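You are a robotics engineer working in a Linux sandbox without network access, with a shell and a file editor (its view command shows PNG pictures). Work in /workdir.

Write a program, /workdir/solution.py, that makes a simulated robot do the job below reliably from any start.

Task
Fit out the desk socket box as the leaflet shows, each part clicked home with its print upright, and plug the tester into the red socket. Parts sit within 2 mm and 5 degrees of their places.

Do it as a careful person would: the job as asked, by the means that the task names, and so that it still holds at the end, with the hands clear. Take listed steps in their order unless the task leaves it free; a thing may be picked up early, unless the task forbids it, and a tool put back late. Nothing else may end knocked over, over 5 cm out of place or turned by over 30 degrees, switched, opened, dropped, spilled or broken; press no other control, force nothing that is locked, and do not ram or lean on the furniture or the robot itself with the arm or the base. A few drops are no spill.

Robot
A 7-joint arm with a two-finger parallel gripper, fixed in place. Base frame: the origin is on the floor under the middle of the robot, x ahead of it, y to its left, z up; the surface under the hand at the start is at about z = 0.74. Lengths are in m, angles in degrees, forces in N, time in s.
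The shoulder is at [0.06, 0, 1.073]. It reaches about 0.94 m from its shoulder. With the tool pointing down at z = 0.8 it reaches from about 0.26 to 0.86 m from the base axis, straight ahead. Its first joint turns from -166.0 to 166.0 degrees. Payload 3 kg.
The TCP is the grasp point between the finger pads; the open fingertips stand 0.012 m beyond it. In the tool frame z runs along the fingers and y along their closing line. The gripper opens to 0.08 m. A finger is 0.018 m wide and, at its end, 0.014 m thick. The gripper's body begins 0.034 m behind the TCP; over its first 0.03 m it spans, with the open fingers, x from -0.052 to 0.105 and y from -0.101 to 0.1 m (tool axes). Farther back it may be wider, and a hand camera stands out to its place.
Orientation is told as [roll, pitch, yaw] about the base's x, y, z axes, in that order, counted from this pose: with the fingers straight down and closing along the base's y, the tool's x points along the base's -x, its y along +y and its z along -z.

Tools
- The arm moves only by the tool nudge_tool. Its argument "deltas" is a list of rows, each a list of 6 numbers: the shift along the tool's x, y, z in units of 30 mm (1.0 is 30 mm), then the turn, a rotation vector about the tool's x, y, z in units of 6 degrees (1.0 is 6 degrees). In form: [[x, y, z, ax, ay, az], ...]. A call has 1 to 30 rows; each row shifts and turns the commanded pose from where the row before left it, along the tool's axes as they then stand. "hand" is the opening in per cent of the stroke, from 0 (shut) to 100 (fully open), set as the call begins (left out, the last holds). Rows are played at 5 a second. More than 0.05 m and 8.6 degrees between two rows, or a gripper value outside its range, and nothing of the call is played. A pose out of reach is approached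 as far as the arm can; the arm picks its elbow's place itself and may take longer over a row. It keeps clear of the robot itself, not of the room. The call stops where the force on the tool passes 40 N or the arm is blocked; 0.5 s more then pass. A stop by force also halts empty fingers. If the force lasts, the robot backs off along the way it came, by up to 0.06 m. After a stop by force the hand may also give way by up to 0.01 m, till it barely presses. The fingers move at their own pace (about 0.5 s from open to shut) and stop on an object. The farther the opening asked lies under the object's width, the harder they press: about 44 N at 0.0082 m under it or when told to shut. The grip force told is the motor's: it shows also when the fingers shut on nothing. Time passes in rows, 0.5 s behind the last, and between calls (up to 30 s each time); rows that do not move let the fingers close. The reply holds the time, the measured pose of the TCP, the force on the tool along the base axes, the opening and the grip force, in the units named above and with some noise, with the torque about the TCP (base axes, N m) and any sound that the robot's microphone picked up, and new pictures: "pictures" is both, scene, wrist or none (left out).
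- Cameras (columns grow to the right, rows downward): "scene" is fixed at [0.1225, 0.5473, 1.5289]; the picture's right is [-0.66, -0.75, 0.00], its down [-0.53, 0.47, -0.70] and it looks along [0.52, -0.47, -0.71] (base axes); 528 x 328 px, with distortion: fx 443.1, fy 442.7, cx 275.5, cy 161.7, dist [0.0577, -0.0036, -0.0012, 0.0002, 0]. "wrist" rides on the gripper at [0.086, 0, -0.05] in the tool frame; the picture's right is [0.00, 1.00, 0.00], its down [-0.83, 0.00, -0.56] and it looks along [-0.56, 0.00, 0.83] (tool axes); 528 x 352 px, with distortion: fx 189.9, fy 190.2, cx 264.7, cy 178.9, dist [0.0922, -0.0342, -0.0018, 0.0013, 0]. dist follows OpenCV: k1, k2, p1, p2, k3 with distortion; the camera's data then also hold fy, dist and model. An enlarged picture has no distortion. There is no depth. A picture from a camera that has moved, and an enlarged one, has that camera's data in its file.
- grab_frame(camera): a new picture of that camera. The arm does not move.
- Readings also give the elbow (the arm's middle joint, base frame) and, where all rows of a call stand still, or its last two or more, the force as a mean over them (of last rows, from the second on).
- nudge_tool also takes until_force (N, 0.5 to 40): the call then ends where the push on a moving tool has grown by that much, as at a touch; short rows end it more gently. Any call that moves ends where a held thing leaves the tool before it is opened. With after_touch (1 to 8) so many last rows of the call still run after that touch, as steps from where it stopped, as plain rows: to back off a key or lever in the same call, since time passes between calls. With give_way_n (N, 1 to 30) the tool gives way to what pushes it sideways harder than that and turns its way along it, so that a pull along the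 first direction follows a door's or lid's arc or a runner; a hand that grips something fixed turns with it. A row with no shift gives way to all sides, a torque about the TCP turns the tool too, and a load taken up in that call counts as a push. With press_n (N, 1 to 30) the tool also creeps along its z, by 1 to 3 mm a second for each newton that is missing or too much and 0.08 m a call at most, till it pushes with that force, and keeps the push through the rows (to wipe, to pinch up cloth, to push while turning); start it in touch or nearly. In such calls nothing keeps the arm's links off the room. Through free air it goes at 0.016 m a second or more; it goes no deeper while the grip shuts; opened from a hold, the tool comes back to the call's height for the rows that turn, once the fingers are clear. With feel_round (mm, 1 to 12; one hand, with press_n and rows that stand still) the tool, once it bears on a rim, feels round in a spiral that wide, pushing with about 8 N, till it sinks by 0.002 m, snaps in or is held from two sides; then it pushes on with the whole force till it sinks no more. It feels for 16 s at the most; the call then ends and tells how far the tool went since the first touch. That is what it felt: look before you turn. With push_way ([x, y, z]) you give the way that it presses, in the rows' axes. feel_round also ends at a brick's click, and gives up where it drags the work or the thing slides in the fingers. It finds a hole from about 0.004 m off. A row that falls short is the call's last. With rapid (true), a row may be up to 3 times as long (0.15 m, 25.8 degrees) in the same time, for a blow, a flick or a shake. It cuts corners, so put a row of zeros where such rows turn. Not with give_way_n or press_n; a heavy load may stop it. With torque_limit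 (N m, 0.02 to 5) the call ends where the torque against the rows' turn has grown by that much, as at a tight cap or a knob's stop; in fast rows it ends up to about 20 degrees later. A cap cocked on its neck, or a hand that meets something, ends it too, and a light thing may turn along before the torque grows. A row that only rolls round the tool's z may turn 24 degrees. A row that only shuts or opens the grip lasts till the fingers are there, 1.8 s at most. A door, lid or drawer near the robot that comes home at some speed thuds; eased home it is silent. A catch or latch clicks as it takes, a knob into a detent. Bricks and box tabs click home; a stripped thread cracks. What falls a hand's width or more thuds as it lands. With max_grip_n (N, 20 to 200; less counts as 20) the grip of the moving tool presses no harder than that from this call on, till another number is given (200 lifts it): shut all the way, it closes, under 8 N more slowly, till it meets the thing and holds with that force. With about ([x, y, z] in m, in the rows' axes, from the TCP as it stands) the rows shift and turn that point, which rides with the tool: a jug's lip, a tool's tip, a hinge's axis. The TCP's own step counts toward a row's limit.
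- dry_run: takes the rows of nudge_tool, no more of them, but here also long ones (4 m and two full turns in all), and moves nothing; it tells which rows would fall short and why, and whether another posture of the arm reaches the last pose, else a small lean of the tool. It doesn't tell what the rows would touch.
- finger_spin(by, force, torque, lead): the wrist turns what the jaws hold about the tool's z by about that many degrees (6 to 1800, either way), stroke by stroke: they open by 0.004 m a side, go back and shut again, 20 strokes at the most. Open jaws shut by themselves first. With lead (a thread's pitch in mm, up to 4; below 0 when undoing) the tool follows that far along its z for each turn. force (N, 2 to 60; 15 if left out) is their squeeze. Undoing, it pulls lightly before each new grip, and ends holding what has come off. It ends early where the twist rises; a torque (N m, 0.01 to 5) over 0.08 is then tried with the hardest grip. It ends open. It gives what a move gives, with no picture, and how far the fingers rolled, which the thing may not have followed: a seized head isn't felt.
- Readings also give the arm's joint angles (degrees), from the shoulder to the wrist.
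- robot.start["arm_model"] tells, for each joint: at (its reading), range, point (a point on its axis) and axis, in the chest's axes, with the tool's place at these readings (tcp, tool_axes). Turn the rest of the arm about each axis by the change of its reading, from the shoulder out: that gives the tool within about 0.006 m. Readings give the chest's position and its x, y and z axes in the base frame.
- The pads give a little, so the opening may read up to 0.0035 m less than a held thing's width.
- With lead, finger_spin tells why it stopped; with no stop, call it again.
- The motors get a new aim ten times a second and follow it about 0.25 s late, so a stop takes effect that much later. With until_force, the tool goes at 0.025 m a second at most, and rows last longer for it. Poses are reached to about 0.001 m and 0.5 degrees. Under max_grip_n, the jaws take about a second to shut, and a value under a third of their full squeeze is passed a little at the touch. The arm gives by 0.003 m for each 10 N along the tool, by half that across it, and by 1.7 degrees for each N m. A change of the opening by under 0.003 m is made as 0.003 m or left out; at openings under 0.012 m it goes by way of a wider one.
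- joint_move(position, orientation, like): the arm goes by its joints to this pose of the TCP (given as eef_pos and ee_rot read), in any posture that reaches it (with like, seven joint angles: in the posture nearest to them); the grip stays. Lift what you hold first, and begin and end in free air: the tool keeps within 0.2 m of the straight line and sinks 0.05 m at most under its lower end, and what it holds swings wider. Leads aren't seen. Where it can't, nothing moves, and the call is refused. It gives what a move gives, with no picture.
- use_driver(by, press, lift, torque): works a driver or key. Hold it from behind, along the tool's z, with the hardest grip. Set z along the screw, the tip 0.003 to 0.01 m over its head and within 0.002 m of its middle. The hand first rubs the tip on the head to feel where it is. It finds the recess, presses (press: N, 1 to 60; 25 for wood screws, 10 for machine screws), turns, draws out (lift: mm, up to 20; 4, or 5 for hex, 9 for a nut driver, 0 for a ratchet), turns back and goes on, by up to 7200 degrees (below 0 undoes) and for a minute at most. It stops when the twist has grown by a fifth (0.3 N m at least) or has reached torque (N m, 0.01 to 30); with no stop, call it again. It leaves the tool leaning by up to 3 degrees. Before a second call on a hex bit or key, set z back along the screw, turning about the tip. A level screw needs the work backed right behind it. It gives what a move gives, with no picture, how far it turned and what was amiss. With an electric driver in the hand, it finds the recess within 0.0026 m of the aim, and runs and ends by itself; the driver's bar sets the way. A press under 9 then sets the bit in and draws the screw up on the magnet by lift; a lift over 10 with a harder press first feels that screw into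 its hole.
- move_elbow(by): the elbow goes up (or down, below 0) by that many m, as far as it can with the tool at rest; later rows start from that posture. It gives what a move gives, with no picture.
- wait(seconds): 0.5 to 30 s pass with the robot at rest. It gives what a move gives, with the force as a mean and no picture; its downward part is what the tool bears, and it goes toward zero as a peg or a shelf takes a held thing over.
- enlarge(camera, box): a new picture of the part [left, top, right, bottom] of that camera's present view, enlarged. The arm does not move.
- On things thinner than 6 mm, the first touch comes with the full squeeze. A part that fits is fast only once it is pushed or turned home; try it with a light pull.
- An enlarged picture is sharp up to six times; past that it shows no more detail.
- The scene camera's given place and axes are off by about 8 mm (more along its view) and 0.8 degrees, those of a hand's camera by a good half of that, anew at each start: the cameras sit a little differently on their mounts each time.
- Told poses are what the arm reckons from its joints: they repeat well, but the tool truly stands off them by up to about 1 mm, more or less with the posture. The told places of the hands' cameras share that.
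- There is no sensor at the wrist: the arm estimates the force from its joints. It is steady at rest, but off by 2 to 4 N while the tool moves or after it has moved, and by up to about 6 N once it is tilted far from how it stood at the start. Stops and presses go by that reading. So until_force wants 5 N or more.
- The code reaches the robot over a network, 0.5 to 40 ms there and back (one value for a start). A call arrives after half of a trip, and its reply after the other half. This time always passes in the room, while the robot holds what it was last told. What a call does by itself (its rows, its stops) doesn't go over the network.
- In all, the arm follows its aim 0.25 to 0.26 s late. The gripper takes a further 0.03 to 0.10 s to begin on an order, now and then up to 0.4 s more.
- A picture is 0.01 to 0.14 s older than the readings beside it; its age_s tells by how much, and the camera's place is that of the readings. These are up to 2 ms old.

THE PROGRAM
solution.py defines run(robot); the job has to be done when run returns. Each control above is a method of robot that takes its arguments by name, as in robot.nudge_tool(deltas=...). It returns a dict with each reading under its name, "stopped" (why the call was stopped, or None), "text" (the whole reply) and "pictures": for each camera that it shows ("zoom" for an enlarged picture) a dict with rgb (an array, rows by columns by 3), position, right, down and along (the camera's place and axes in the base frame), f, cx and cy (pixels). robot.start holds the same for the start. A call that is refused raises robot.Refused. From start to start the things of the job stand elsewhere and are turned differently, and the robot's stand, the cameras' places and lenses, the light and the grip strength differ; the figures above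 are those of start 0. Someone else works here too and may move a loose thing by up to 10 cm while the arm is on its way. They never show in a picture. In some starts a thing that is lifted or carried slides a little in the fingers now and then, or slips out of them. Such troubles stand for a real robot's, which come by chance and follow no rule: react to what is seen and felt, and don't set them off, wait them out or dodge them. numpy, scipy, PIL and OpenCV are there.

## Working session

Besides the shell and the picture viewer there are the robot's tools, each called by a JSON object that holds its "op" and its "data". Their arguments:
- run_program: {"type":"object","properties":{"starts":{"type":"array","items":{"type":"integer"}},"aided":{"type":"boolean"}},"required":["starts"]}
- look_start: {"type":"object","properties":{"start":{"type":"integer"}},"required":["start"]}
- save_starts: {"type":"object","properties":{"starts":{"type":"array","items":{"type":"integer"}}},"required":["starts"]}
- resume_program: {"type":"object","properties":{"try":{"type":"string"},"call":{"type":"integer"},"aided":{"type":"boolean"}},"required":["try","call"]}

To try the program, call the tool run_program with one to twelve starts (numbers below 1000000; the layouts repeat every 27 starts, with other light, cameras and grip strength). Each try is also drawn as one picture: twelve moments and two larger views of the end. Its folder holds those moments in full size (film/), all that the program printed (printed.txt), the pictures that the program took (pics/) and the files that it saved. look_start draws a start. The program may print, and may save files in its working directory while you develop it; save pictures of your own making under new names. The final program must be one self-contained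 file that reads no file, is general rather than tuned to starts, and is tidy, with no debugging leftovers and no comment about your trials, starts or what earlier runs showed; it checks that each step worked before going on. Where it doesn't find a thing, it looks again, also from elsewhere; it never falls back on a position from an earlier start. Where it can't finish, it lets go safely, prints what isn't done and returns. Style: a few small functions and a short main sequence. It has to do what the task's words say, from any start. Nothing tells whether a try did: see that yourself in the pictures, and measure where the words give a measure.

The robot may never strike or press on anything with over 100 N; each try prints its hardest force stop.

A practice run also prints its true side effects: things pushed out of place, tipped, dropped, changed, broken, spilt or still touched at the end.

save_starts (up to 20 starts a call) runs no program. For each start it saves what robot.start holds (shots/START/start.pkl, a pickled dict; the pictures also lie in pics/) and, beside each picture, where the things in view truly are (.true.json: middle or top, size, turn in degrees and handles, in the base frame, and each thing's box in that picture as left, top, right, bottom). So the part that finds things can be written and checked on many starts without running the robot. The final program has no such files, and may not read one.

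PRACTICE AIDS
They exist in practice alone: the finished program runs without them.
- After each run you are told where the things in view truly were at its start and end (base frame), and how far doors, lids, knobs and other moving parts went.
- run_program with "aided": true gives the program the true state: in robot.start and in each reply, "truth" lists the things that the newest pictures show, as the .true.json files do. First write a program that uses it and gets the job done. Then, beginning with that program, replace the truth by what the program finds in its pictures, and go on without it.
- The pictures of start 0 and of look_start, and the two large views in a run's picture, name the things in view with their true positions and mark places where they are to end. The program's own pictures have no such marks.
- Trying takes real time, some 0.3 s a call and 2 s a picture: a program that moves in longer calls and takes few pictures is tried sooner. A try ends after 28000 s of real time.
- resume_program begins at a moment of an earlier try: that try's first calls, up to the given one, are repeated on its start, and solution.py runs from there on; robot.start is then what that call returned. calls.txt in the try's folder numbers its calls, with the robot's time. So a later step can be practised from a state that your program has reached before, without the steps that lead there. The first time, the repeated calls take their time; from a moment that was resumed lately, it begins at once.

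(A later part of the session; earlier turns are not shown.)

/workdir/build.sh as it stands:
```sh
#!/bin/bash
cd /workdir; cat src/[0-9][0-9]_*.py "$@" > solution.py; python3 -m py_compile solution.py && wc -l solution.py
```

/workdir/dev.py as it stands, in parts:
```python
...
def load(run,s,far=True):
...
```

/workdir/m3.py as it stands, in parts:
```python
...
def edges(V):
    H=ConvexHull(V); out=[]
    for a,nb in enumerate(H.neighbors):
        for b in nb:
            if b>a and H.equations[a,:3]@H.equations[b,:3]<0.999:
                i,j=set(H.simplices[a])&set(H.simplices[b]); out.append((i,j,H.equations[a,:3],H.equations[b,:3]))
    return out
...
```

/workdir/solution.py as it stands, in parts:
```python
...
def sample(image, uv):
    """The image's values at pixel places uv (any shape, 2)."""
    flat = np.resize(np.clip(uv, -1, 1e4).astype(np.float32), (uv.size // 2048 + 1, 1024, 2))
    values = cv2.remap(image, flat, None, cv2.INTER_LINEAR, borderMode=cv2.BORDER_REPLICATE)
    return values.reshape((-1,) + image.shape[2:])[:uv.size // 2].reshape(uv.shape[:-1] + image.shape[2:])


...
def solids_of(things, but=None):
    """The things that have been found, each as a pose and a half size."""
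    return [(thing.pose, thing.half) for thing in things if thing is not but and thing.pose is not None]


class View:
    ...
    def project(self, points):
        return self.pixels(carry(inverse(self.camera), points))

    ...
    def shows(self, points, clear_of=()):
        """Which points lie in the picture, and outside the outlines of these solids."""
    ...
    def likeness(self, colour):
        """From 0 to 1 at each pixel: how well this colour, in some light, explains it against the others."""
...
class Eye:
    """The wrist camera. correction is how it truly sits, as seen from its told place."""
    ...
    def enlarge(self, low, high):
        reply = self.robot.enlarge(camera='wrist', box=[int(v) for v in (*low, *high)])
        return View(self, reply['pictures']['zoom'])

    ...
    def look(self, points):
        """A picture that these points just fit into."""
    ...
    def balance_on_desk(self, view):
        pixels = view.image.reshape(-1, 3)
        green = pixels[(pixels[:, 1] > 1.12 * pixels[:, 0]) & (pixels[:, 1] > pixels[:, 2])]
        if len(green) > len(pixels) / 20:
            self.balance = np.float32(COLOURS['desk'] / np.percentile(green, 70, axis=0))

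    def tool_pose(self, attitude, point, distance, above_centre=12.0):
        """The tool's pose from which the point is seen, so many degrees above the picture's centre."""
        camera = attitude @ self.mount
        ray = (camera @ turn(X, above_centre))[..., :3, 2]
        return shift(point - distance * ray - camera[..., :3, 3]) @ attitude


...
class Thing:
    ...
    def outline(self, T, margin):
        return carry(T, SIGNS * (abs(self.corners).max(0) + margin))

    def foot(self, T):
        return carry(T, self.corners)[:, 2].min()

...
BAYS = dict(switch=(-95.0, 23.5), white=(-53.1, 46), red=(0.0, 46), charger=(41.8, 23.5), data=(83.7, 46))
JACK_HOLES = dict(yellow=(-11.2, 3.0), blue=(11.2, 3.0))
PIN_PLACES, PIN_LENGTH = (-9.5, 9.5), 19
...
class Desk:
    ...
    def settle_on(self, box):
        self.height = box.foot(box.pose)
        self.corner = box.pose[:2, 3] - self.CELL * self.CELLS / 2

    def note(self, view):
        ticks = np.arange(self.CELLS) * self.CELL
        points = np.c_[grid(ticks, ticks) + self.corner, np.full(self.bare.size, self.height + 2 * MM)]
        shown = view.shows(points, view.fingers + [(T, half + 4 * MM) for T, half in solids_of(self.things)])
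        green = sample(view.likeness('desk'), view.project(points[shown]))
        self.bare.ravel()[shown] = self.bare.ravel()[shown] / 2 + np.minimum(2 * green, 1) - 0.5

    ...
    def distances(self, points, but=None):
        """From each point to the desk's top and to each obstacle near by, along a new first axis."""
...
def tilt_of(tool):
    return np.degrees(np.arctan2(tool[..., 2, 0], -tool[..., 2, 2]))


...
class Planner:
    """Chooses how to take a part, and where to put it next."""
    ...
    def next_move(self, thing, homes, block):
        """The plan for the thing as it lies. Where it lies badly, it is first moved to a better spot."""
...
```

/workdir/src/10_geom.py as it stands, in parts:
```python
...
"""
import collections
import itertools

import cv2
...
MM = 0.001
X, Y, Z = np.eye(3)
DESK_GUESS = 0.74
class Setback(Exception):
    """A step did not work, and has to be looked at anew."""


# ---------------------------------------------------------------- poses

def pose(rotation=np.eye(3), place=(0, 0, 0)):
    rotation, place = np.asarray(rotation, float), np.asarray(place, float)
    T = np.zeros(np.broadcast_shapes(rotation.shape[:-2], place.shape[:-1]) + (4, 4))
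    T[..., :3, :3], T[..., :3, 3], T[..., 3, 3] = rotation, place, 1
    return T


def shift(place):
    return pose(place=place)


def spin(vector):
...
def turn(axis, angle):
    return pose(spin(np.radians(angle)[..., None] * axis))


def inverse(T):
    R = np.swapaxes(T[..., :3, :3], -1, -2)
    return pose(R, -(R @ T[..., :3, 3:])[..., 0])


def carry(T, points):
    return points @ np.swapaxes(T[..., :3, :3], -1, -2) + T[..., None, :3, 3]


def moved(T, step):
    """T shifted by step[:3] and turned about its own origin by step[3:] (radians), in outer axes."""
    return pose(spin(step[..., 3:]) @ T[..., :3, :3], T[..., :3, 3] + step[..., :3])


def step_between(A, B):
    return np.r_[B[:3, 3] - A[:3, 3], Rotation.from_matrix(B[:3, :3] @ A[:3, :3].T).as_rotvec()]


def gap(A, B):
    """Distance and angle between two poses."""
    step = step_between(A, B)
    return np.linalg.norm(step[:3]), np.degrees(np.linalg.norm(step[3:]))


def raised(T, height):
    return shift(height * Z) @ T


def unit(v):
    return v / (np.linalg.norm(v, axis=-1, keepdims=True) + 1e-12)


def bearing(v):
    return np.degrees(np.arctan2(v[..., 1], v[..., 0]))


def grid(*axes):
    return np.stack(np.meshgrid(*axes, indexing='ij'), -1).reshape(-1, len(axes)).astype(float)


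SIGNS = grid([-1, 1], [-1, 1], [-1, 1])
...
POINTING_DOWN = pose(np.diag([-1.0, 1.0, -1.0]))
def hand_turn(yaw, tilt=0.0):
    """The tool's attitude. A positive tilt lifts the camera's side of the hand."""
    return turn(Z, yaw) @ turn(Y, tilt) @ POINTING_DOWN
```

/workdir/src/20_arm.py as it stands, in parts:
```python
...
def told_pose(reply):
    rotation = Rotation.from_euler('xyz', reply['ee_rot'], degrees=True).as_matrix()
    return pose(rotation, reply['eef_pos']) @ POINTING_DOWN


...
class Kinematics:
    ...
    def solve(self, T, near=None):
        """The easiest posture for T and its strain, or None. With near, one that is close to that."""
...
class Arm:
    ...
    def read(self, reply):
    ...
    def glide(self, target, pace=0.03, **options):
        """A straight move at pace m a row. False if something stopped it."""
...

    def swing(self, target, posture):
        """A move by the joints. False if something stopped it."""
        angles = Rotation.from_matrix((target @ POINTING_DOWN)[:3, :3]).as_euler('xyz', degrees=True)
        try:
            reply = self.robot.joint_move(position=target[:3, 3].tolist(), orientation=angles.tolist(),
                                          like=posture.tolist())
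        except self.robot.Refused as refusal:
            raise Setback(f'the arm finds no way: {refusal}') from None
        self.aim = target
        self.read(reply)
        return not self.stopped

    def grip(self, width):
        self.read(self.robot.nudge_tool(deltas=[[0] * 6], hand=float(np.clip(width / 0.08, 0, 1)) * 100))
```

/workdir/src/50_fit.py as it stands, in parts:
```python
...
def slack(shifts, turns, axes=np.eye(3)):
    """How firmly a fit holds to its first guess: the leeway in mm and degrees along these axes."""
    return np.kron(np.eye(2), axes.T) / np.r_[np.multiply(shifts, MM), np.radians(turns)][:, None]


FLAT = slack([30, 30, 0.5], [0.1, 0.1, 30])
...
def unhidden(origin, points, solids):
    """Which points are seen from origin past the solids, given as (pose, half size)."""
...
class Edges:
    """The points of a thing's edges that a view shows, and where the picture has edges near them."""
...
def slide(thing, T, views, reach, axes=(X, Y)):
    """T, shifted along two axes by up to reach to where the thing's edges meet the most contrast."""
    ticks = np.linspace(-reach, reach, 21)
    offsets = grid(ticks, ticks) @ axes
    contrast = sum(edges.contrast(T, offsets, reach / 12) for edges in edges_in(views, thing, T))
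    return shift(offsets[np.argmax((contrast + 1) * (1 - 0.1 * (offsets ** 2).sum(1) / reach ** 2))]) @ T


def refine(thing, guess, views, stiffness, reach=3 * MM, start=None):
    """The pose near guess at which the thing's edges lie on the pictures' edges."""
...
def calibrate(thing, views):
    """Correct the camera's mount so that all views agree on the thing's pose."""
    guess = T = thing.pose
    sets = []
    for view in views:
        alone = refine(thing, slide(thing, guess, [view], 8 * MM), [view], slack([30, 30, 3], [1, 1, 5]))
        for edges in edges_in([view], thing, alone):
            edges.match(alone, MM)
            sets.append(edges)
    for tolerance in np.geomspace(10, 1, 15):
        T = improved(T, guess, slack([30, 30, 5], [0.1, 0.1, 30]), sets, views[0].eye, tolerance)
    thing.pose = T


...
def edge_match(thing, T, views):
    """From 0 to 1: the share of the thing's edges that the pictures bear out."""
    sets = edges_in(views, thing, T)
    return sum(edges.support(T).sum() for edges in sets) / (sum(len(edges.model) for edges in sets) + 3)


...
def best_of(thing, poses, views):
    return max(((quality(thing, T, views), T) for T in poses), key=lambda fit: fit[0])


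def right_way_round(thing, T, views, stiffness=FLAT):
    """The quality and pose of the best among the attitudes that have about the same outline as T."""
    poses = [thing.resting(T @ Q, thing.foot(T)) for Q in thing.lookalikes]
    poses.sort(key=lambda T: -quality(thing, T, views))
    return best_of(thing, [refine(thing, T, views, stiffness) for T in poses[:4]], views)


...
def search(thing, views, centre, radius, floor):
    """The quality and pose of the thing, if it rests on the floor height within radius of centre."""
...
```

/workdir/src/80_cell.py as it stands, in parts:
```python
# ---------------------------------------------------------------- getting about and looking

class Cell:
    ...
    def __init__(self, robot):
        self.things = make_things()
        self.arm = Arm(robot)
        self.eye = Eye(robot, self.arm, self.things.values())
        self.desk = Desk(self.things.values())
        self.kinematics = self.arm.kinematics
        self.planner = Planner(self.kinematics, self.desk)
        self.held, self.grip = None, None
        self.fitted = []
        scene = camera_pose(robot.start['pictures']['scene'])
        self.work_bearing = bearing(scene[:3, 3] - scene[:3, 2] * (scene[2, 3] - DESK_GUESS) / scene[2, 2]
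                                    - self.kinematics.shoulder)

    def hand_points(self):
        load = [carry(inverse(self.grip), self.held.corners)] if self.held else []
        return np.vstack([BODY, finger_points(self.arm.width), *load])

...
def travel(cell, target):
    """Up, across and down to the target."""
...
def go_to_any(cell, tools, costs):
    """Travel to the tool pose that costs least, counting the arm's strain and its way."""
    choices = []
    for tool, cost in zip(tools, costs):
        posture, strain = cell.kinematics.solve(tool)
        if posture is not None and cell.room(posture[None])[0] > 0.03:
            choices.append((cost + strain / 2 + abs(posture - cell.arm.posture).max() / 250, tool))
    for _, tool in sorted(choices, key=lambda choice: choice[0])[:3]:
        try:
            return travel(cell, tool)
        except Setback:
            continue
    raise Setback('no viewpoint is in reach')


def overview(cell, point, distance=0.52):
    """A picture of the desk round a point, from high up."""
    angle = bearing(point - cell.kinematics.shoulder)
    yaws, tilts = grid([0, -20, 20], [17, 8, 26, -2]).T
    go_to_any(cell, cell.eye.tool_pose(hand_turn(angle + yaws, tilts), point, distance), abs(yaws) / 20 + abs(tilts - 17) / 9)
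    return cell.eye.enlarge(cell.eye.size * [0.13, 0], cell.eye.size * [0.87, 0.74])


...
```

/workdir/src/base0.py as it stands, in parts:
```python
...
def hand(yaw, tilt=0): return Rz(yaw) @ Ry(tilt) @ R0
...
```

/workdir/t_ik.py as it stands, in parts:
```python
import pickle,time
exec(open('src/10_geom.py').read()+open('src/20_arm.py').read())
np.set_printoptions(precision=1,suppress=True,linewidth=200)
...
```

View /workdir/tmp/m.png

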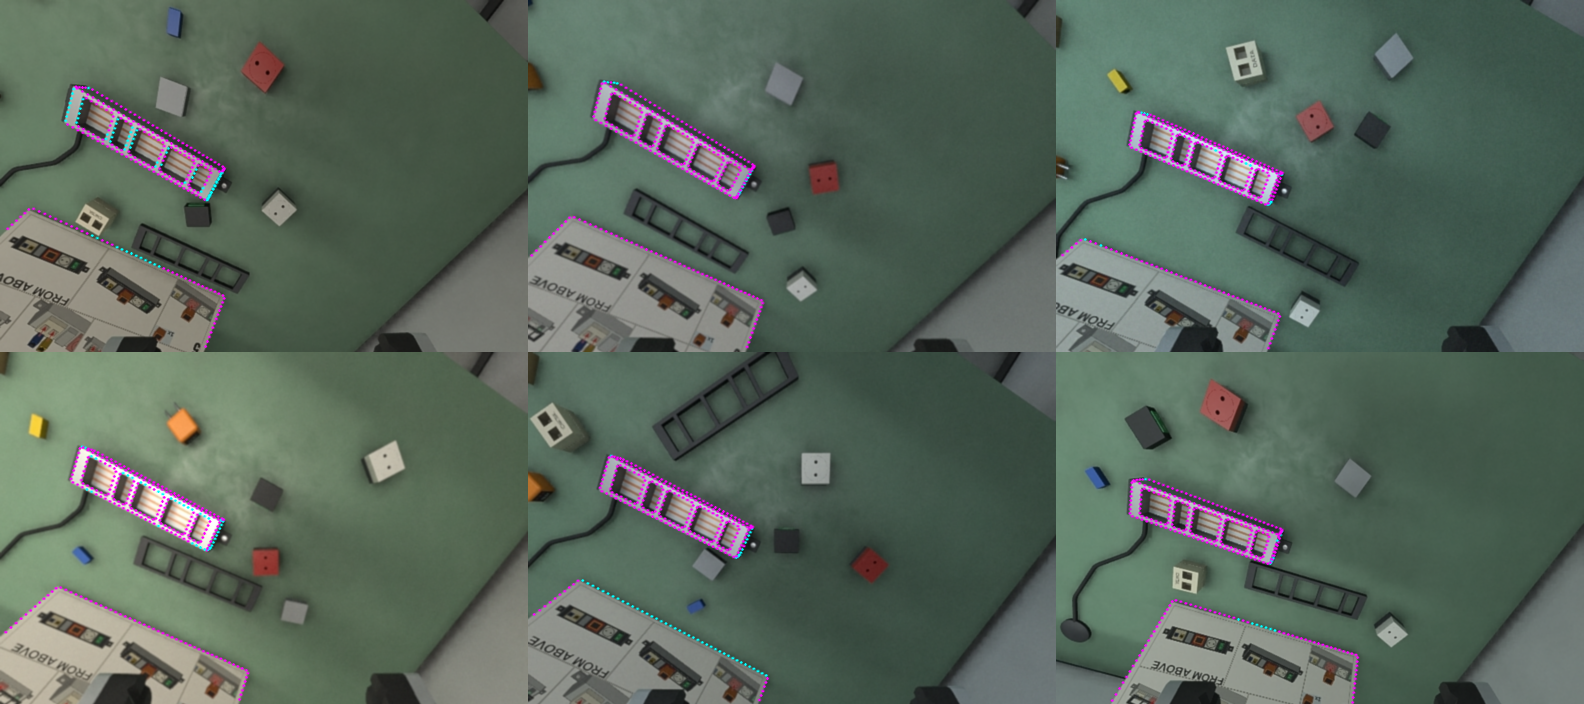

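```bash
cd /workdir && python3 - <<'E'
s=open('src/80_cell.py').read()
s=s[:s.index("def overview(")]
s=s.replace("# ---------------------------------------------------------------- getting about and looking","# ---------------------------------------------------------------- getting about")
s=s.replace('''        self.held, self.grip = None, None
        self.fitted = []
''','''        self.held, self.grip = None, None
        self.fixed = [self.things['box'], self.things['leaflet']]
''')
s=s.replace('''    def hand_points(self):''','''    def loose(self):
        return [thing for thing in self.things.values() if thing not in self.fixed and thing is not self.held]

    def hand_points(self):''')
open('src/80_cell.py','w').write(s)

s=open('src/20_arm.py').read()
s=s.replace('''    def swing(self''','''    def settle(self, target):
        """A short, exact move: what the joints fall short by is added to the aim."""
        self.glide(target, 0.01)
        for _ in range(3):
            distance, angle = gap(self.tool, target)
            if distance > 0.35 * MM or angle > 0.25:
                self.glide(moved(self.aim, 0.7 * step_between(self.tool, target)))

    def sink(self, depth, force, pace=1.5 * MM):
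        """Straight down, until the push has grown by force. False if it has."""
        return self.glide(raised(self.aim, -depth), pace, until_force=force)

    def swing(self''')
open('src/20_arm.py','w').write(s)

s=open('src/50_fit.py').read()
s=s.replace("slack([30, 30, 5], [0.1, 0.1, 30]), sets","slack([30, 30, 2], [0.1, 0.1, 30]), sets")
s=s.rstrip('\n')+'''


def leaning_pose(leaflet, box, view):
    """The quality and pose of the leaflet, which leans back from a line on the desk behind the box."""
    x, y, yaw = grid(np.arange(-0.3, 0.3, 0.012), np.arange(0.1, 0.4, 0.008), np.arange(-24, 25, 3)).T
    feet = box.pose @ shift(np.c_[x, y, np.full(len(x), -box.half[2])]) @ turn(Z, yaw)
    poses, rim, score = feet @ turn(X, 60) @ shift(leaflet.half[1] * Y), leaflet.edges[::7, 0] * [1, 1, 0], 0
    for side in (-1, 1):
        points = carry(poses, rim * (1 + side * 7 * MM / leaflet.half))
        paper = sample(view.likeness('paper') - view.likeness('desk'), view.project(points))
        score -= side * (paper * view.shows(points, view.fingers)).sum(1)
    T = refine(leaflet, poses[score.argmax()], [view], FLAT, 10 * MM)
    return edge_match(leaflet, T, [view]), T


'''
open('src/50_fit.py','w').write(s)
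E
cat > src/85_find.py <<'E'
# ---------------------------------------------------------------- finding things

FOUND = 0.6


def overview(cell, point, distance=0.52):
    """A picture of the desk round a point, from high up."""
    angle = bearing(point - cell.kinematics.shoulder)
    yaws, tilts = grid([0, -20, 20], [17, 8, 26, -2, -15]).T
    tools = cell.eye.tool_pose(hand_turn(angle + yaws, tilts), point, distance)
    go_to_any(cell, tools, abs(yaws) / 20 + abs(tilts - 17) / 9)
    return cell.eye.enlarge(cell.eye.size * [0.13, 0], cell.eye.size * [0.87, 0.74])


def find_box(cell):
    """Find the box and the leaflet behind it. Gives the picture in which the box was found."""
    box, leaflet = cell.fixed
    for turned in (-7, -40, 25, -70, 50):
        point = cell.kinematics.shoulder * [1, 1, 0] + 0.62 * turn(Z, cell.work_bearing + turned)[:3, 0] + DESK_GUESS * Z
        with setbacks_told():
            view = overview(cell, point)
            cell.eye.balance_on_desk(view)
            rough = search(box, [view], point, 0.35, DESK_GUESS)[1]
            require(rough is not None, 'the box is not in view')
            close = cell.eye.look(box.outline(rough, 0.04))
            score, T = search(box, [close], rough[:3, 3], 0.02, DESK_GUESS)
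            require(score > FOUND, 'the box is not in view')
            box.pose = T
            score, T = leaning_pose(leaflet, box, view)
            require(score > 0.4, 'the leaflet is not in view')
            leaflet.pose = T
            return close
    raise Setback('the box and its leaflet were not found')


def measure_box(cell, first_view):
    """Look at the box from several sides, to learn its pose and how the camera sits on the hand."""
    box, views = cell.things['box'], [first_view]
    ahead = bearing(box.pose[:3, 3] - cell.kinematics.shoulder)
    for yaw, tilt in ((0, 25), (-90, 0), (0, -20), (90, 0)):
        yaws, tilts = grid([0, -15, 15, -30, 30], [0, 10, -10, -20]).T
        tools = cell.eye.tool_pose(hand_turn(ahead + yaw + yaws, tilt + tilts), box.pose[:3, 3] + 0.02 * Z, 0.21)
        with setbacks_told():
            go_to_any(cell, tools, abs(yaws) / 15 + abs(tilts) / 10)
            views.append(cell.eye.look(box.outline(box.pose, 0.01)))
            calibrate(box, views)
    require(len(views) > 2, 'the box cannot be seen from near by')
    calibrate(box, views)
    cell.desk.settle_on(box)


def find_loose(cell, things, views, centre, radius):
    """Give each of the things its pose, if the views show it on the desk. The surest is settled first."""
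    for thing in things:
        thing.pose = None
    fits = {thing: search(thing, views, centre, radius, cell.desk.height) for thing in things}
    for thing in sorted(things, key=lambda thing: -fits[thing][0]):
        score, T = fits[thing]
        if score > FOUND and cell.desk.distances(T[None, :3, 3])[1:].min(initial=1) < 4 * MM:
            score, T = search(thing, views, centre, radius, cell.desk.height)
        thing.pose = T if score > FOUND else None
    for view in views:
        cell.desk.note(view)


def survey(cell, places=((-0.2, -0.045), (0, -0.045), (0.22, -0.045))):
    """Look for all that is missing, from above these places round the box."""
    box, views = cell.things['box'], []
    for point in carry(box.pose, np.c_[places, np.full(len(places), -box.half[2])]):
        with setbacks_told():
            views.append(overview(cell, point))
    require(views, 'the desk cannot be looked over')
    find_loose(cell, [thing for thing in cell.loose() if thing.pose is None], views, box.pose[:3, 3], 0.55)


def recheck(cell, centre):
    """Find anew those loose things round the centre that are no longer where they were."""
    view, gone = cell.eye.look(centre + SIGNS * [0.12, 0.12, 0.01]), []
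    for thing in cell.loose():
        T = thing.pose
        if T is not None and np.linalg.norm(T[:3, 3] - centre) < 0.08 + thing.half.max():
            shown = len(Edges(view, thing, T).model) > len(thing.edges) / 4
            if shown and quality(thing, refine(thing, T, [view], FLAT), [view]) < FOUND - 0.1:
                gone.append(thing)
    find_loose(cell, gone, [view], centre, 0.2)


def faces_shown(cell, thing, poses, cameras):
    """For each camera place, whether it sees the print of the thing in each of these poses."""
    normals, prints = poses[:, :3, 2], carry(poses, (thing.half[2] + MM) * Z[None])[:, 0]
    others = solids_of(cell.things.values(), thing)
    return np.array([((unit(camera - prints) * normals).sum(1) > 0.35) & unhidden(camera, prints, others)
                     for camera in cameras]).reshape(-1, len(poses))


def inspect(cell, thing):
    """Look at a thing from close by, until it is clear how it lies and which face bears its print."""
    views = []
    yaws, tilts = grid(np.arange(0, 360, 20), [-28, -14, 0, 15]).T
    for _ in range(4):
        centre = thing.pose[:3, 3]
        poses = np.array([thing.pose, *(thing.pose @ Q for Q in thing.lookalikes)])
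        unseen = ~faces_shown(cell, thing, poses, [view.camera[:3, 3] for view in views]).any(0)
        if not unseen[0]:
            return
        tools = cell.eye.tool_pose(hand_turn(yaws, tilts), centre, 0.17 + thing.half.max())
        cameras = (tools @ cell.eye.mount)[:, :3, 3]
        news = faces_shown(cell, thing, poses, cameras) & unseen
        others = solids_of(cell.things.values(), thing)
        clear = np.array([unhidden(camera, thing.outline(thing.pose, -2 * MM), others).mean() for camera in cameras])
        costs = 4 * (1 - clear) - 2 * news[:, 0] - 3 * news.sum(1) / unseen.sum() + abs(tilts) / 30
        try:
            go_to_any(cell, tools, np.where(news.any(1) | (not views), costs, np.inf))
        except Setback:
            if views:
                return
            raise
        if not views:
            recheck(cell, centre)
            require(thing.pose is not None, f'the {thing.name} is no longer where it was')
        views.append(cell.eye.look(thing.outline(thing.pose, 0.012)))
        score, T = right_way_round(thing, refine(thing, slide(thing, thing.pose, views, 6 * MM), views, FLAT), views)
        thing.pose = T if score > FOUND else None
        require(thing.pose is not None, f'the {thing.name} is not where it seemed to be')


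def locate(cell, thing):
    """Know the thing's pose, wherever it has got to."""
    for places in (((-0.2, -0.045), (0, -0.045), (0.22, -0.045)), ((0.3, -0.2), (0.3, 0.08), (-0.25, 0.08), (-0.2, -0.2))):
        if thing.pose is None:
            survey(cell, places)
    require(thing.pose is not None, f'the {thing.name} is not to be seen')
    inspect(cell, thing)


E
cat > src/90_job.py <<'E'
# ---------------------------------------------------------------- taking and fitting parts

Seat = collections.namedtuple('Seat', 'host place entry')
Fitting = collections.namedtuple('Fitting', 'host place entry let_go push_width')
FITTINGS = {name: Fitting('box', (BAYS[name][0], 0, 13), 28, 0, 33) for name in ('red', 'white', 'data', 'charger', 'switch')}
FITTINGS.update({name: Fitting('data', (*hole, 5.75), 30.5, 12, 0) for name, hole in JACK_HOLES.items()})
FITTINGS.update(bezel=Fitting('box', (0, 0, 26), 14, 0, 49), tester=Fitting('red', (0, 0, 39), PIN_LENGTH, 0, 0))
PUSH = 30


def check_place(cell, thing, leeway):
    """Measure a thing once more from where the hand is."""
    view = cell.eye.look(thing.outline(thing.pose, 0.008))
    T = refine(thing, thing.pose, [view], leeway, start=slide(thing, thing.pose, [view], 3 * MM))
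    require(quality(thing, T, [view]) > FOUND - 0.1, f'the {thing.name} is not where it was')
    thing.pose = T


def check_hold(cell):
    """Measure how the held thing sits between the fingers. It can slide and turn along the pads only."""
    thing, tool = cell.held, cell.arm.tool
    guess, axes = tool @ inverse(cell.grip), tool[:3, :3]
    view = cell.eye.look(thing.outline(guess, 0.008))
    leeway, fits = slack([5, 0.5, 5], [0.5, 10, 0.5], axes), []
    for angles in ((0,), (-7, 7, -15, 15, -25, 25)):
        starts = [slide(thing, tool @ turn(Y, angle) @ inverse(cell.grip), [view], 7 * MM, axes.T[::2]) for angle in angles]
        fits += [refine(thing, T, [view], leeway) for T in starts + [guess]]
        score, T = best_of(thing, fits, [view])
        if score > 0.75:
            break
    require(score > FOUND - 0.1, f'the {thing.name} is not in the fingers as it was taken')
    thing.pose, cell.grip = T, inverse(T) @ tool


def take(cell, thing, plan):
    arm = cell.arm
    arm.grip(plan.opening)
    travel(cell, raised(thing.pose @ plan.grip, 0.05))
    check_place(cell, thing, slack([5, 5, 1], [0.3, 0.3, 5]))
    tool = thing.pose @ plan.grip
    arm.settle(raised(tool, 0.04))
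    if not arm.sink(0.04, 8, 4 * MM):
        require(gap(arm.tool, tool)[0] < 2.5 * MM, f'the fingers met something on the way to the {thing.name}')
        arm.glide(raised(arm.tool, 0.5 * MM))
    arm.grip(0)
    require(abs(arm.width - plan.span + MM) < 4 * MM, f'the fingers missed the {thing.name}')
    cell.held, cell.grip = thing, plan.grip @ shift(carry(inverse(tool), arm.tool[None, :3, 3])[0] * [1, 0, 1])
    require(arm.glide(raised(arm.aim, 0.03), 0.008), f'the {thing.name} did not come up: {arm.stopped}')


def let_go(cell):
    """Take the load off, open the fingers a little and rise."""
    arm = cell.arm
    arm.glide(arm.tool)
    if cell.held:
        cell.held.pose = arm.tool @ inverse(cell.grip)
    cell.held = None
    arm.grip(arm.width + 0.01)
    arm.glide(raised(arm.aim, 0.04), 0.01)


def enter(cell, host, seat, entry):
    """Line the held thing up over its seat on the host, and bring it past the rim, which is entry above that."""
    arm, thing = cell.arm, cell.held
    over = lambda height: raised(host.pose @ seat, entry + height) @ cell.grip
    travel(cell, over(0.012))
    for offset in np.array([(0, 0), (0, 0), (1, 0), (-1, 0), (0, 1), (0, -1)]) * 1.2 * MM:
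        check_hold(cell)
        check_place(cell, host, slack([2, 2, 1], [0.1, 0.1, 0.3 if host.long else 3]))
        arm.settle(over(2.5 * MM) @ shift([*offset, 0]))
        if not entry or arm.sink(8.5 * MM, 6):
            return
        arm.glide(over(0.012), 0.005)
    raise Setback(f'the {thing.name} does not go into the {host.name}')


def set_down(cell, goal):
    """Stand the held thing on the block or on the desk."""
    thing, block = cell.held, cell.things['block']
    if goal[2, 3] > cell.desk.height + thing.half.max() + 5 * MM or thing.foot(goal) > cell.desk.height + 0.01:
        enter(cell, block, inverse(block.pose) @ goal, max(block.pose[2, 3] + block.half[2] - thing.foot(goal) - 1e-6, 0))
    else:
        travel(cell, raised(goal, 0.012) @ cell.grip)
        check_hold(cell)
        cell.arm.settle(raised(goal, 2.5 * MM) @ cell.grip)
    cell.arm.sink((cell.arm.tool @ inverse(cell.grip))[2, 3] - goal[2, 3] + 3 * MM, 5)
    let_go(cell)


def press(cell, thing, home, width):
    """Push the thing home with the fingertips."""
    arm = cell.arm
    top = home @ shift(thing.half[2] * Z)
    yaws, tilts = grid([0, 180], [0, -10, 10, -20, 20]).T
    tools = top @ turn(Z, yaws) @ turn(Y, tilts) @ shift(0.012 * Z) @ POINTING_DOWN
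    proud = thing.pose[2, 3] - home[2, 3]
    arm.grip(width)
    go_to_any(cell, raised(tools, proud + 0.035), abs(tilts) / 5)
    arm.settle(raised(arm.aim, -0.03))
    arm.sink(proud + 0.017, PUSH)
    arm.glide(raised(arm.tool, 0.04), 0.01)


def fit(cell, name):
    """Bring one part from where it lies to its place."""
    thing, block, arm = cell.things[name], cell.things['block'], cell.arm
    fitting = FITTINGS[name]
    host, seat = cell.things[fitting.host], shift(np.array(fitting.place) * MM)
    seats = [seat, seat @ turn(Z, 180)] if thing.dark_foot else [seat]
    for _ in range(8):
        with setbacks_told():
            locate(cell, thing)
            homes = [(0, raised(host.pose @ T, fitting.let_go * MM)) for T in seats]
            plan = cell.planner.next_move(thing, homes, block)
            take(cell, thing, plan)
            if not any(plan.goal is home for _, home in homes):
                set_down(cell, plan.goal)
                continue
            enter(cell, host, inverse(host.pose) @ raised(plan.goal, -fitting.let_go * MM), fitting.entry * MM)
            arm.sounds.clear()
            arm.sink((fitting.entry - 6 - fitting.let_go - 4) * MM, PUSH, 3 * MM)
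            arm.sink((4 if fitting.let_go else 14) * MM, PUSH)
            let_go(cell)
            if not arm.sounds:
                press(cell, thing, host.pose @ seat, fitting.push_width * MM)
            thing.pose = host.pose @ seat
            cell.fixed.append(thing)
            return
        if cell.held:
            raise Setback('held')
        arm.grip(arm.width + 0.01)
    raise Setback(f'the {thing.name} is not fitted')


def run(robot):
    cell = Cell(robot)
    measure_box(cell, find_box(cell))
    survey(cell)
    for name in FITTINGS:
        fit(cell, name)
E
python3 - <<'E'
s=open('/workdir/src/10_geom.py').read()
s=s.replace("import collections\n","import collections\nimport contextlib\n")
s=s.replace('''    """A step did not work, and has to be looked at anew."""
''','''    """A step did not work, and has to be looked at anew."""


def require(condition, complaint):
    if not condition:
        raise Setback(complaint)


@contextlib.contextmanager
def setbacks_told():
    """Print a setback, and go on after the block that it ended."""
    try:
        yield
    except Setback as setback:
        print(f'Setback: {setback}.')
''')
open('/workdir/src/10_geom.py','w').write(s)
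s=open('/workdir/src/80_cell.py').read()
s=s.replace("        posture, strain = cell.kinematics.solve(tool)\n","        posture, strain = cell.kinematics.solve(tool) if np.isfinite(cost) else (None, cost)\n")
open('/workdir/src/80_cell.py','w').write(s)
E
cat > src/exp.py <<'E'


# ======== dev harness
import pickle, sys, time, traceback, os
LOG, OUT, CALLS, TRUTH = [], [], [0], {}
_NAMES = {'white socket module': 'white', 'red socket module': 'red', 'switch module': 'switch', 'charger module': 'charger', 'data module': 'data', 'yellow network jack': 'yellow', 'blue network jack': 'blue', 'socket box bezel': 'bezel', 'socket tester': 'tester'}
CELL = [None]
def say(*a):
    OUT.append(f'[{CALLS[0]}] ' + ' '.join(str(x) for x in a))
def _stack():
    f, names = sys._getframe(2), []
    while f and f.f_code.co_name != 'run':
        if not f.f_code.co_name.startswith(('_', '<')): names.append(f.f_code.co_name)
        f = f.f_back
    return '/'.join(names[::-1])
class _Robot:
    def __init__(self, robot, start):
        self._r, self.start, self.Refused = robot, start, robot.Refused
    def __getattr__(self, name):
        def _call(**kw):
            CALLS[0] += 1
            r = getattr(self._r, name)(**kw)
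            for t in r.get('truth') or []:
                TRUTH[_NAMES.get(t['name'], t['name'])] = t
            c = CELL[0]
            if name == 'enlarge':
                p = dict(r['pictures']['zoom']); p['rgb'] = cv2.imencode('.png', p['rgb'])[1]
                LOG.append(dict(call=CALLS[0], tag=_stack(), pic=p, tool=c.arm.tool, w=c.arm.width, truth=r.get('truth'), corr=c.eye.correction.copy(), balance=c.eye.balance, poses={n: t.pose for n, t in c.things.items()}, held=c.held and c.held.name, grip=c.grip))
                say('  pic', len(LOG) - 1, _stack())
            else:
                T = told_pose(r); e = step_between(c.arm.aim, T) if name == 'nudge_tool' else np.zeros(6)
                say('   ', _stack().split('/', 1)[-1], 't%.0f' % r['time_s'], (T[:3, 3] * 1000).round(1), 'err', (e[:3] * 1000).round(1), np.degrees(e[3:]).round(2), 'F', np.round(r['force'], 1), 'w%.1f' % (r['grip_width'] * 1000), r.get('heard') or '', r['stopped'] or '')
            return r
        return _call
def _err(name):
    c = CELL[0]; th = c.things[name]
    if th.pose is None: return f'{name}:None'
    if name not in TRUTH: return f'{name}:{(th.pose[:3, 3] * 1000).round(1)}'
    t = TRUTH[name]; mid = carry(th.pose, ((th.corners.min(0) + th.corners.max(0)) / 2)[None])[0]
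    return f"{name}: d{((mid - t['centre']) * 1000).round(1)} tilt {np.degrees(np.arccos(np.clip(th.pose[2, 2], -1, 1))):.1f}/{t['tilt']} yaw {bearing(th.pose[:3, 0]):.1f}/{t['yaw']} z {t['centre'][2]}"
def _key(thing): return [n for n, t in CELL[0].things.items() if t is thing][0]
def _wrap(name, after):
    f = globals()[name]
    def _g(*a, **k):
        t = time.process_time(); r = f(*a, **k); say(name, after(r, *a), '(%.1fs)' % (time.process_time() - t)); return r
    globals()[name] = _g
def _state(label):
    c = CELL[0]
    pickle.dump(dict(call=CALLS[0], poses={n: t.pose for n, t in c.things.items()}, corr=c.eye.correction, balance=c.eye.balance, desk=(c.desk.height, c.desk.corner, c.desk.bare.astype(np.float16)), fixed=[_key(t) for t in c.fixed], aim=c.arm.aim, posture=c.arm.posture, start=START[0]), open(f'state_{label}.pkl', 'wb'))
START, _Q = [None], [0]
_quality = quality
def quality(*a):
    _Q[0] = _quality(*a); return _Q[0]
_wrap('measure_box', lambda r, c, v: f"{_err('box')} yaw {bearing(c.things['box'].pose[:3, 0]):.2f} corr {(step_between(np.eye(4), c.eye.correction) * 1000).round(1)}")
_wrap('find_loose', lambda r, c, things, *a: ' | '.join(_err(_key(t)) for t in things))
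_wrap('inspect', lambda r, c, t: _err(_key(t)) + ' q%.2f' % _quality.__call__(t, t.pose, [VIEW[0]]))
_wrap('check_place', lambda r, c, t, *a: _err(_key(t)) + ' q%.2f' % _Q[0])
_wrap('check_hold', lambda r, c: _err(_key(c.held)) + f' grip {(c.grip[:3, 3] * 1000).round(1)} q{_quality(c.held, c.held.pose, [VIEW[0]]):.2f}')
VIEW = [None]
_enl = Eye.enlarge
def _enlarge(self, *a):
    VIEW[0] = _enl(self, *a); return VIEW[0]
Eye.enlarge = _enlarge
_next = Planner.next_move
def _next_move(self, thing, *a):
    t = time.process_time(); p = _next(self, thing, *a); A, B = thing.pose @ p.grip, p.goal @ p.grip
    say('plan', thing.name, 'cost %.1f' % p.cost, 'grip', (p.grip[:3, 3] * 1000).round(1), 'span %.0f' % (p.span * 1000), 'tilts %.0f %.0f' % (tilt_of(A), tilt_of(B)), 'goal', p.goal[:3, 3].round(3), '(%.1fs)' % (time.process_time() - t)); return p
Planner.next_move = _next_move
_print = print
def print(*a):
    say('PRINT', *a); _print(f'[{CALLS[0]}]', *a)
_fit = fit
def fit(cell, name):
    if cell.things[name] in cell.fixed: return
    _state(name); say('==== fit', name)
    if name == os.environ.get('X', STOP): raise SystemExit
    return _fit(cell, name)
_Cell, _run = Cell, run
RESUME, STOP = None, None
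def Cell(robot):
    c = CELL[0] = _Cell(robot)
    if RESUME:
        s = RESUME
        for n, T in s['poses'].items(): c.things[n].pose = T
        c.eye.correction, c.eye.balance, c.fixed = s['corr'], s['balance'], [c.things[n] for n in s['fixed']]
        c.desk.height, c.desk.corner, c.desk.bare = s['desk'][0], s['desk'][1], s['desk'][2].astype(np.float32)
        c.arm.read(robot._r.start); c.arm.aim = s['aim']; CALLS[0] = s['call']
        globals().update(find_box=lambda c: None, measure_box=lambda c, v: None)
        real = survey
        def _skip(*a): globals()['survey'] = real
        globals()['survey'] = _skip
    return c
def run(robot):
    global RESUME
    np.set_printoptions(precision=4, suppress=True, linewidth=200)
    if robot.start['time_s'] > 1: RESUME = pickle.load(open('/workdir/resume.pkl', 'rb'))
    START[0] = RESUME['start'] if RESUME else dict(robot.start)
    t0 = time.time()
    try:
        _run(_Robot(robot, START[0]))
    except SystemExit:
        pass
    except Exception:
        say(traceback.format_exc()); _print(traceback.format_exc()[-400:])
    finally:
        say('real %.0f cpu %.0f' % (time.time() - t0, time.process_time()))
        pickle.dump(LOG, open('log.pkl', 'wb')); open('trace.txt', 'w').write('\n'.join(OUT) + '\n')
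E
./build.sh src/exp.py && echo "STOP='red'" >> solution.py
```

```text
1480 solution.py
```

{"op": "run_program", "data": {"starts": [0,1,2,3,4,5,6,7,8,9], "aided": true}}

```text
start 0: the program ran to its end; ended at 21 s after 17 calls; force stops 0; side effects: none; picture: runs/010_start0/film.png
truly, at the start (base frame, m): white socket module middle [0.642, 0.388, 0.761], turned 168.0 degrees; red socket module middle [0.472, 0.25, 0.761], turned 83.0 degrees; switch module middle [0.74, 0.266, 0.751], turned 31.0 degrees; charger module middle [0.578, 0.148, 0.751], turned 102.0 degrees; data module middle [0.836, 0.106, 0.761], turned -99.0 degrees; yellow network jack middle [0.548, -0.067, 0.747], turned 144.0 degrees; blue network jack middle [0.488, 0.111, 0.747], turned -164.0 degrees; socket box bezel middle [0.844, 0.3, 0.746], turned 92.0 degrees; socket tester middle [0.731, -0.123, 0.757], turned -131.0 degrees
truly, at the end (base frame, m): white socket module middle [0.642, 0.388, 0.761], turned 168.0 degrees; red socket module middle [0.472, 0.25, 0.761], turned 83.0 degrees; switch module middle [0.74, 0.266, 0.751], turned 31.0 degrees; charger module middle [0.578, 0.148, 0.751], turned 102.0 degrees; data module middle [0.836, 0.106, 0.761], turned -99.0 degrees; yellow network jack middle [0.548, -0.067, 0.747], turned 144.0 degrees; blue network jack middle [0.488, 0.111, 0.747], turned -164.0 degrees; socket box bezel middle [0.844, 0.3, 0.746], turned 92.0 degrees; socket tester middle [0.731, -0.123, 0.757], turned -131.0 degrees

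start 1: the program ran to its end; ended at 21 s after 17 calls; force stops 0; side effects: none; picture: runs/010_start1/film.png
truly, at the start (base frame, m): white socket module middle [0.796, 0.47, 0.761], turned -17.0 degrees; red socket module middle [0.584, 0.38, 0.761], turned 132.0 degrees; switch module middle [0.7, 0.362, 0.751], turned -131.0 degrees; charger module middle [0.5, 0.25, 0.751], turned 5.0 degrees; data module middle [0.421, -0.01, 0.761], turned 105.0 degrees; yellow network jack middle [0.468, -0.106, 0.747], turned 41.0 degrees; blue network jack middle [0.607, -0.123, 0.747], turned 143.0 degrees; socket box bezel middle [0.823, 0.219, 0.746], turned 87.0 degrees; socket tester middle [0.695, -0.106, 0.757], turned 130.0 degrees
truly, at the end (base frame, m): white socket module middle [0.796, 0.47, 0.761], turned -17.0 degrees; red socket module middle [0.584, 0.38, 0.761], turned 132.0 degrees; switch module middle [0.7, 0.362, 0.751], turned -131.0 degrees; charger module middle [0.5, 0.25, 0.751], turned 5.0 degrees; data module middle [0.421, -0.01, 0.761], turned 105.0 degrees; yellow network jack middle [0.468, -0.106, 0.747], turned 41.0 degrees; blue network jack middle [0.607, -0.123, 0.747], turned 143.0 degrees; socket box bezel middle [0.823, 0.219, 0.746], turned 87.0 degrees; socket tester middle [0.695, -0.106, 0.757], turned 130.0 degrees

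start 2: the program ran to its end; ended at 20 s after 17 calls; force stops 0; side effects: none; picture: runs/010_start2/film.png
truly, at the start (base frame, m): white socket module middle [0.87, 0.31, 0.761], turned 172.0 degrees; red socket module middle [0.536, 0.191, 0.761], turned -126.0 degrees; switch module middle [0.507, 0.285, 0.751], turned -9.0 degrees; charger module middle [0.397, 0.267, 0.751], turned -25.0 degrees; data module middle [0.5, 0.06, 0.761], turned -145.0 degrees; yellow network jack middle [0.605, -0.132, 0.747], turned -127.0 degrees; blue network jack middle [0.716, -0.257, 0.747], turned 15.0 degrees; socket box bezel middle [0.758, 0.249, 0.746], turned -95.0 degrees; socket tester middle [0.788, -0.209, 0.757], turned 0.0 degrees
truly, at the end (base frame, m): white socket module middle [0.87, 0.31, 0.761], turned 172.0 degrees; red socket module middle [0.536, 0.191, 0.761], turned -126.0 degrees; switch module middle [0.507, 0.285, 0.751], turned -9.0 degrees; charger module middle [0.397, 0.267, 0.751], turned -25.0 degrees; data module middle [0.5, 0.06, 0.761], turned -145.0 degrees; yellow network jack middle [0.605, -0.132, 0.747], turned -127.0 degrees; blue network jack middle [0.716, -0.257, 0.747], turned 15.0 degrees; socket box bezel middle [0.758, 0.249, 0.746], turned -95.0 degrees; socket tester middle [0.788, -0.209, 0.757], turned 0.0 degrees

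start 3: the program ran to its end; ended at 22 s after 17 calls; force stops 0; side effects: none; picture: runs/010_start3/film.png
truly, at the start (base frame, m): white socket module middle [0.463, 0.441, 0.761], turned 51.0 degrees; red socket module middle [0.368, 0.62, 0.761], turned 113.0 degrees; switch module middle [0.4, 0.498, 0.751], turned 177.0 degrees; charger module middle [0.656, 0.546, 0.751], turned -34.0 degrees; data module middle [0.632, 0.307, 0.761], turned 70.0 degrees; yellow network jack middle [0.667, 0.629, 0.747], turned 68.0 degrees; blue network jack middle [0.721, 0.321, 0.747], turned 24.0 degrees; socket box bezel middle [0.501, 0.723, 0.746], turned 144.0 degrees; socket tester middle [0.505, 0.372, 0.757], turned -105.0 degrees
truly, at the end (base frame, m): white socket module middle [0.463, 0.441, 0.761], turned 51.0 degrees; red socket module middle [0.368, 0.62, 0.761], turned 113.0 degrees; switch module middle [0.4, 0.498, 0.751], turned 177.0 degrees; charger module middle [0.656, 0.546, 0.751], turned -34.0 degrees; data module middle [0.632, 0.307, 0.761], turned 70.0 degrees; yellow network jack middle [0.667, 0.629, 0.747], turned 68.0 degrees; blue network jack middle [0.721, 0.321, 0.747], turned 24.0 degrees; socket box bezel middle [0.501, 0.723, 0.746], turned 144.0 degrees; socket tester middle [0.505, 0.372, 0.757], turned -105.0 degrees

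start 4: the program ran to its end; ended at 21 s after 17 calls; force stops 0; side effects: none; picture: runs/010_start4/film.png
truly, at the start (base frame, m): white socket module middle [0.247, 0.456, 0.761], turned 13.0 degrees; red socket module middle [0.187, 0.673, 0.761], turned -29.0 degrees; switch module middle [0.358, 0.531, 0.751], turned 141.0 degrees; charger module middle [0.474, 0.63, 0.751], turned 136.0 degrees; data module middle [0.495, 0.186, 0.761], turned -38.0 degrees; yellow network jack middle [0.592, 0.427, 0.747], turned 138.0 degrees; blue network jack middle [0.473, 0.448, 0.747], turned -56.0 degrees; socket box bezel middle [0.313, 0.81, 0.746], turned -21.0 degrees; socket tester middle [0.39, 0.393, 0.757], turned -175.0 degrees
truly, at the end (base frame, m): white socket module middle [0.247, 0.456, 0.761], turned 13.0 degrees; red socket module middle [0.187, 0.673, 0.761], turned -29.0 degrees; switch module middle [0.358, 0.531, 0.751], turned 141.0 degrees; charger module middle [0.474, 0.63, 0.751], turned 136.0 degrees; data module middle [0.495, 0.186, 0.761], turned -38.0 degrees; yellow network jack middle [0.592, 0.427, 0.747], turned 138.0 degrees; blue network jack middle [0.473, 0.448, 0.747], turned -56.0 degrees; socket box bezel middle [0.313, 0.81, 0.746], turned -21.0 degrees; socket tester middle [0.39, 0.393, 0.757], turned -175.0 degrees

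start 5: the program ran to its end; ended at 22 s after 17 calls; force stops 0; side effects: none; picture: runs/010_start5/film.png
truly, at the start (base frame, m): white socket module middle [0.477, 0.341, 0.761], turned -177.0 degrees; red socket module middle [0.353, 0.733, 0.761], turned -78.0 degrees; switch module middle [0.702, 0.461, 0.751], turned -63.0 degrees; charger module middle [0.242, 0.615, 0.751], turned -115.0 degrees; data module middle [0.761, 0.268, 0.761], turned -167.0 degrees; yellow network jack middle [0.609, 0.546, 0.747], turned -17.0 degrees; blue network jack middle [0.734, 0.358, 0.747], turned -10.0 degrees; socket box bezel middle [0.451, 0.591, 0.746], turned -112.0 degrees; socket tester middle [0.574, 0.263, 0.757], turned 3.0 degrees
truly, at the end (base frame, m): white socket module middle [0.477, 0.341, 0.761], turned -177.0 degrees; red socket module middle [0.353, 0.733, 0.761], turned -78.0 degrees; switch module middle [0.702, 0.461, 0.751], turned -63.0 degrees; charger module middle [0.242, 0.615, 0.751], turned -115.0 degrees; data module middle [0.761, 0.268, 0.761], turned -167.0 degrees; yellow network jack middle [0.609, 0.546, 0.747], turned -17.0 degrees; blue network jack middle [0.734, 0.358, 0.747], turned -10.0 degrees; socket box bezel middle [0.451, 0.591, 0.746], turned -112.0 degrees; socket tester middle [0.574, 0.263, 0.757], turned 3.0 degrees

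start 6: the program ran to its end; ended at 22 s after 17 calls; force stops 0; side effects: none; picture: runs/010_start6/film.png
truly, at the start (base frame, m): white socket module middle [0.12, 0.834, 0.761], turned 40.0 degrees; red socket module middle [0.048, 0.738, 0.761], turned 177.0 degrees; switch module middle [0.241, 0.734, 0.751], turned 95.0 degrees; charger module middle [0.289, 0.567, 0.751], turned -178.0 degrees; data module middle [0.562, 0.46, 0.761], turned -95.0 degrees; yellow network jack middle [0.242, 0.814, 0.747], turned -24.0 degrees; blue network jack middle [0.504, 0.574, 0.747], turned 22.0 degrees; socket box bezel middle [-0.094, 0.598, 0.746], turned -164.0 degrees; socket tester middle [0.307, 0.487, 0.757], turned 133.0 degrees
truly, at the end (base frame, m): white socket module middle [0.12, 0.834, 0.761], turned 40.0 degrees; red socket module middle [0.048, 0.738, 0.761], turned 177.0 degrees; switch module middle [0.241, 0.734, 0.751], turned 95.0 degrees; charger module middle [0.289, 0.567, 0.751], turned -178.0 degrees; data module middle [0.562, 0.46, 0.761], turned -95.0 degrees; yellow network jack middle [0.242, 0.814, 0.747], turned -24.0 degrees; blue network jack middle [0.504, 0.574, 0.747], turned 22.0 degrees; socket box bezel middle [-0.094, 0.598, 0.746], turned -164.0 degrees; socket tester middle [0.307, 0.487, 0.757], turned 133.0 degrees

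start 7: the program ran to its end; ended at 21 s after 17 calls; force stops 0; side effects: none; picture: runs/010_start7/film.png
truly, at the start (base frame, m): white socket module middle [0.427, 0.415, 0.761], turned 55.0 degrees; red socket module middle [0.664, 0.32, 0.761], turned 29.0 degrees; switch module middle [0.562, 0.267, 0.751], turned -179.0 degrees; charger module middle [0.728, 0.418, 0.751], turned -165.0 degrees; data module middle [0.678, -0.36, 0.761], turned -32.0 degrees; yellow network jack middle [0.643, -0.116, 0.747], turned -176.0 degrees; blue network jack middle [0.818, 0.01, 0.747], turned -115.0 degrees; socket box bezel middle [0.752, 0.22, 0.746], turned -86.0 degrees; socket tester middle [0.528, 0.093, 0.757], turned 154.0 degrees
truly, at the end (base frame, m): white socket module middle [0.427, 0.415, 0.761], turned 55.0 degrees; red socket module middle [0.664, 0.32, 0.761], turned 29.0 degrees; switch module middle [0.562, 0.267, 0.751], turned -179.0 degrees; charger module middle [0.728, 0.418, 0.751], turned -165.0 degrees; data module middle [0.678, -0.36, 0.761], turned -32.0 degrees; yellow network jack middle [0.643, -0.116, 0.747], turned -176.0 degrees; blue network jack middle [0.818, 0.01, 0.747], turned -115.0 degrees; socket box bezel middle [0.752, 0.22, 0.746], turned -86.0 degrees; socket tester middle [0.528, 0.093, 0.757], turned 154.0 degrees

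start 8: the program ran to its end; ended at 22 s after 17 calls; force stops 0; side effects: none; picture: runs/010_start8/film.png
truly, at the start (base frame, m): white socket module middle [0.501, 0.273, 0.761], turned -152.0 degrees; red socket module middle [0.596, 0.438, 0.761], turned 168.0 degrees; switch module middle [0.628, 0.284, 0.751], turned 26.0 degrees; charger module middle [0.734, 0.177, 0.751], turned -12.0 degrees; data module middle [0.635, -0.116, 0.761], turned -125.0 degrees; yellow network jack middle [0.478, -0.098, 0.747], turned 36.0 degrees; blue network jack middle [0.826, 0.184, 0.747], turned 144.0 degrees; socket box bezel middle [0.479, 0.095, 0.746], turned 147.0 degrees; socket tester middle [0.742, -0.149, 0.757], turned 154.0 degrees
truly, at the end (base frame, m): white socket module middle [0.501, 0.273, 0.761], turned -152.0 degrees; red socket module middle [0.596, 0.438, 0.761], turned 168.0 degrees; switch module middle [0.628, 0.284, 0.751], turned 26.0 degrees; charger module middle [0.734, 0.177, 0.751], turned -12.0 degrees; data module middle [0.635, -0.116, 0.761], turned -125.0 degrees; yellow network jack middle [0.478, -0.098, 0.747], turned 36.0 degrees; blue network jack middle [0.826, 0.184, 0.747], turned 144.0 degrees; socket box bezel middle [0.479, 0.095, 0.746], turned 147.0 degrees; socket tester middle [0.742, -0.149, 0.757], turned 154.0 degrees

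start 9: the program ran to its end; ended at 21 s after 17 calls; force stops 0; side effects: none; picture: runs/010_start9/film.png
truly, at the start (base frame, m): white socket module middle [0.185, 0.559, 0.761], turned 153.0 degrees; red socket module middle [0.027, 0.551, 0.761], turned -163.0 degrees; switch module middle [0.021, 0.795, 0.751], turned 81.0 degrees; charger module middle [0.039, 0.469, 0.751], turned -100.0 degrees; data module middle [0.264, 0.658, 0.761], turned 134.0 degrees; yellow network jack middle [0.173, 0.449, 0.747], turned -12.0 degrees; blue network jack middle [0.306, 0.444, 0.747], turned -120.0 degrees; socket box bezel middle [-0.15, 0.679, 0.746], turned -98.0 degrees; socket tester middle [0.27, 0.844, 0.764], turned 50.0 degrees
truly, at the end (base frame, m): white socket module middle [0.185, 0.559, 0.761], turned 153.0 degrees; red socket module middle [0.027, 0.551, 0.761], turned -163.0 degrees; switch module middle [0.021, 0.795, 0.751], turned 81.0 degrees; charger module middle [0.039, 0.469, 0.751], turned -100.0 degrees; data module middle [0.264, 0.658, 0.761], turned 134.0 degrees; yellow network jack middle [0.173, 0.449, 0.747], turned -12.0 degrees; blue network jack middle [0.306, 0.444, 0.747], turned -120.0 degrees; socket box bezel middle [-0.15, 0.679, 0.746], turned -98.0 degrees; socket tester middle [0.27, 0.844, 0.764], turned 50.0 degrees
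```

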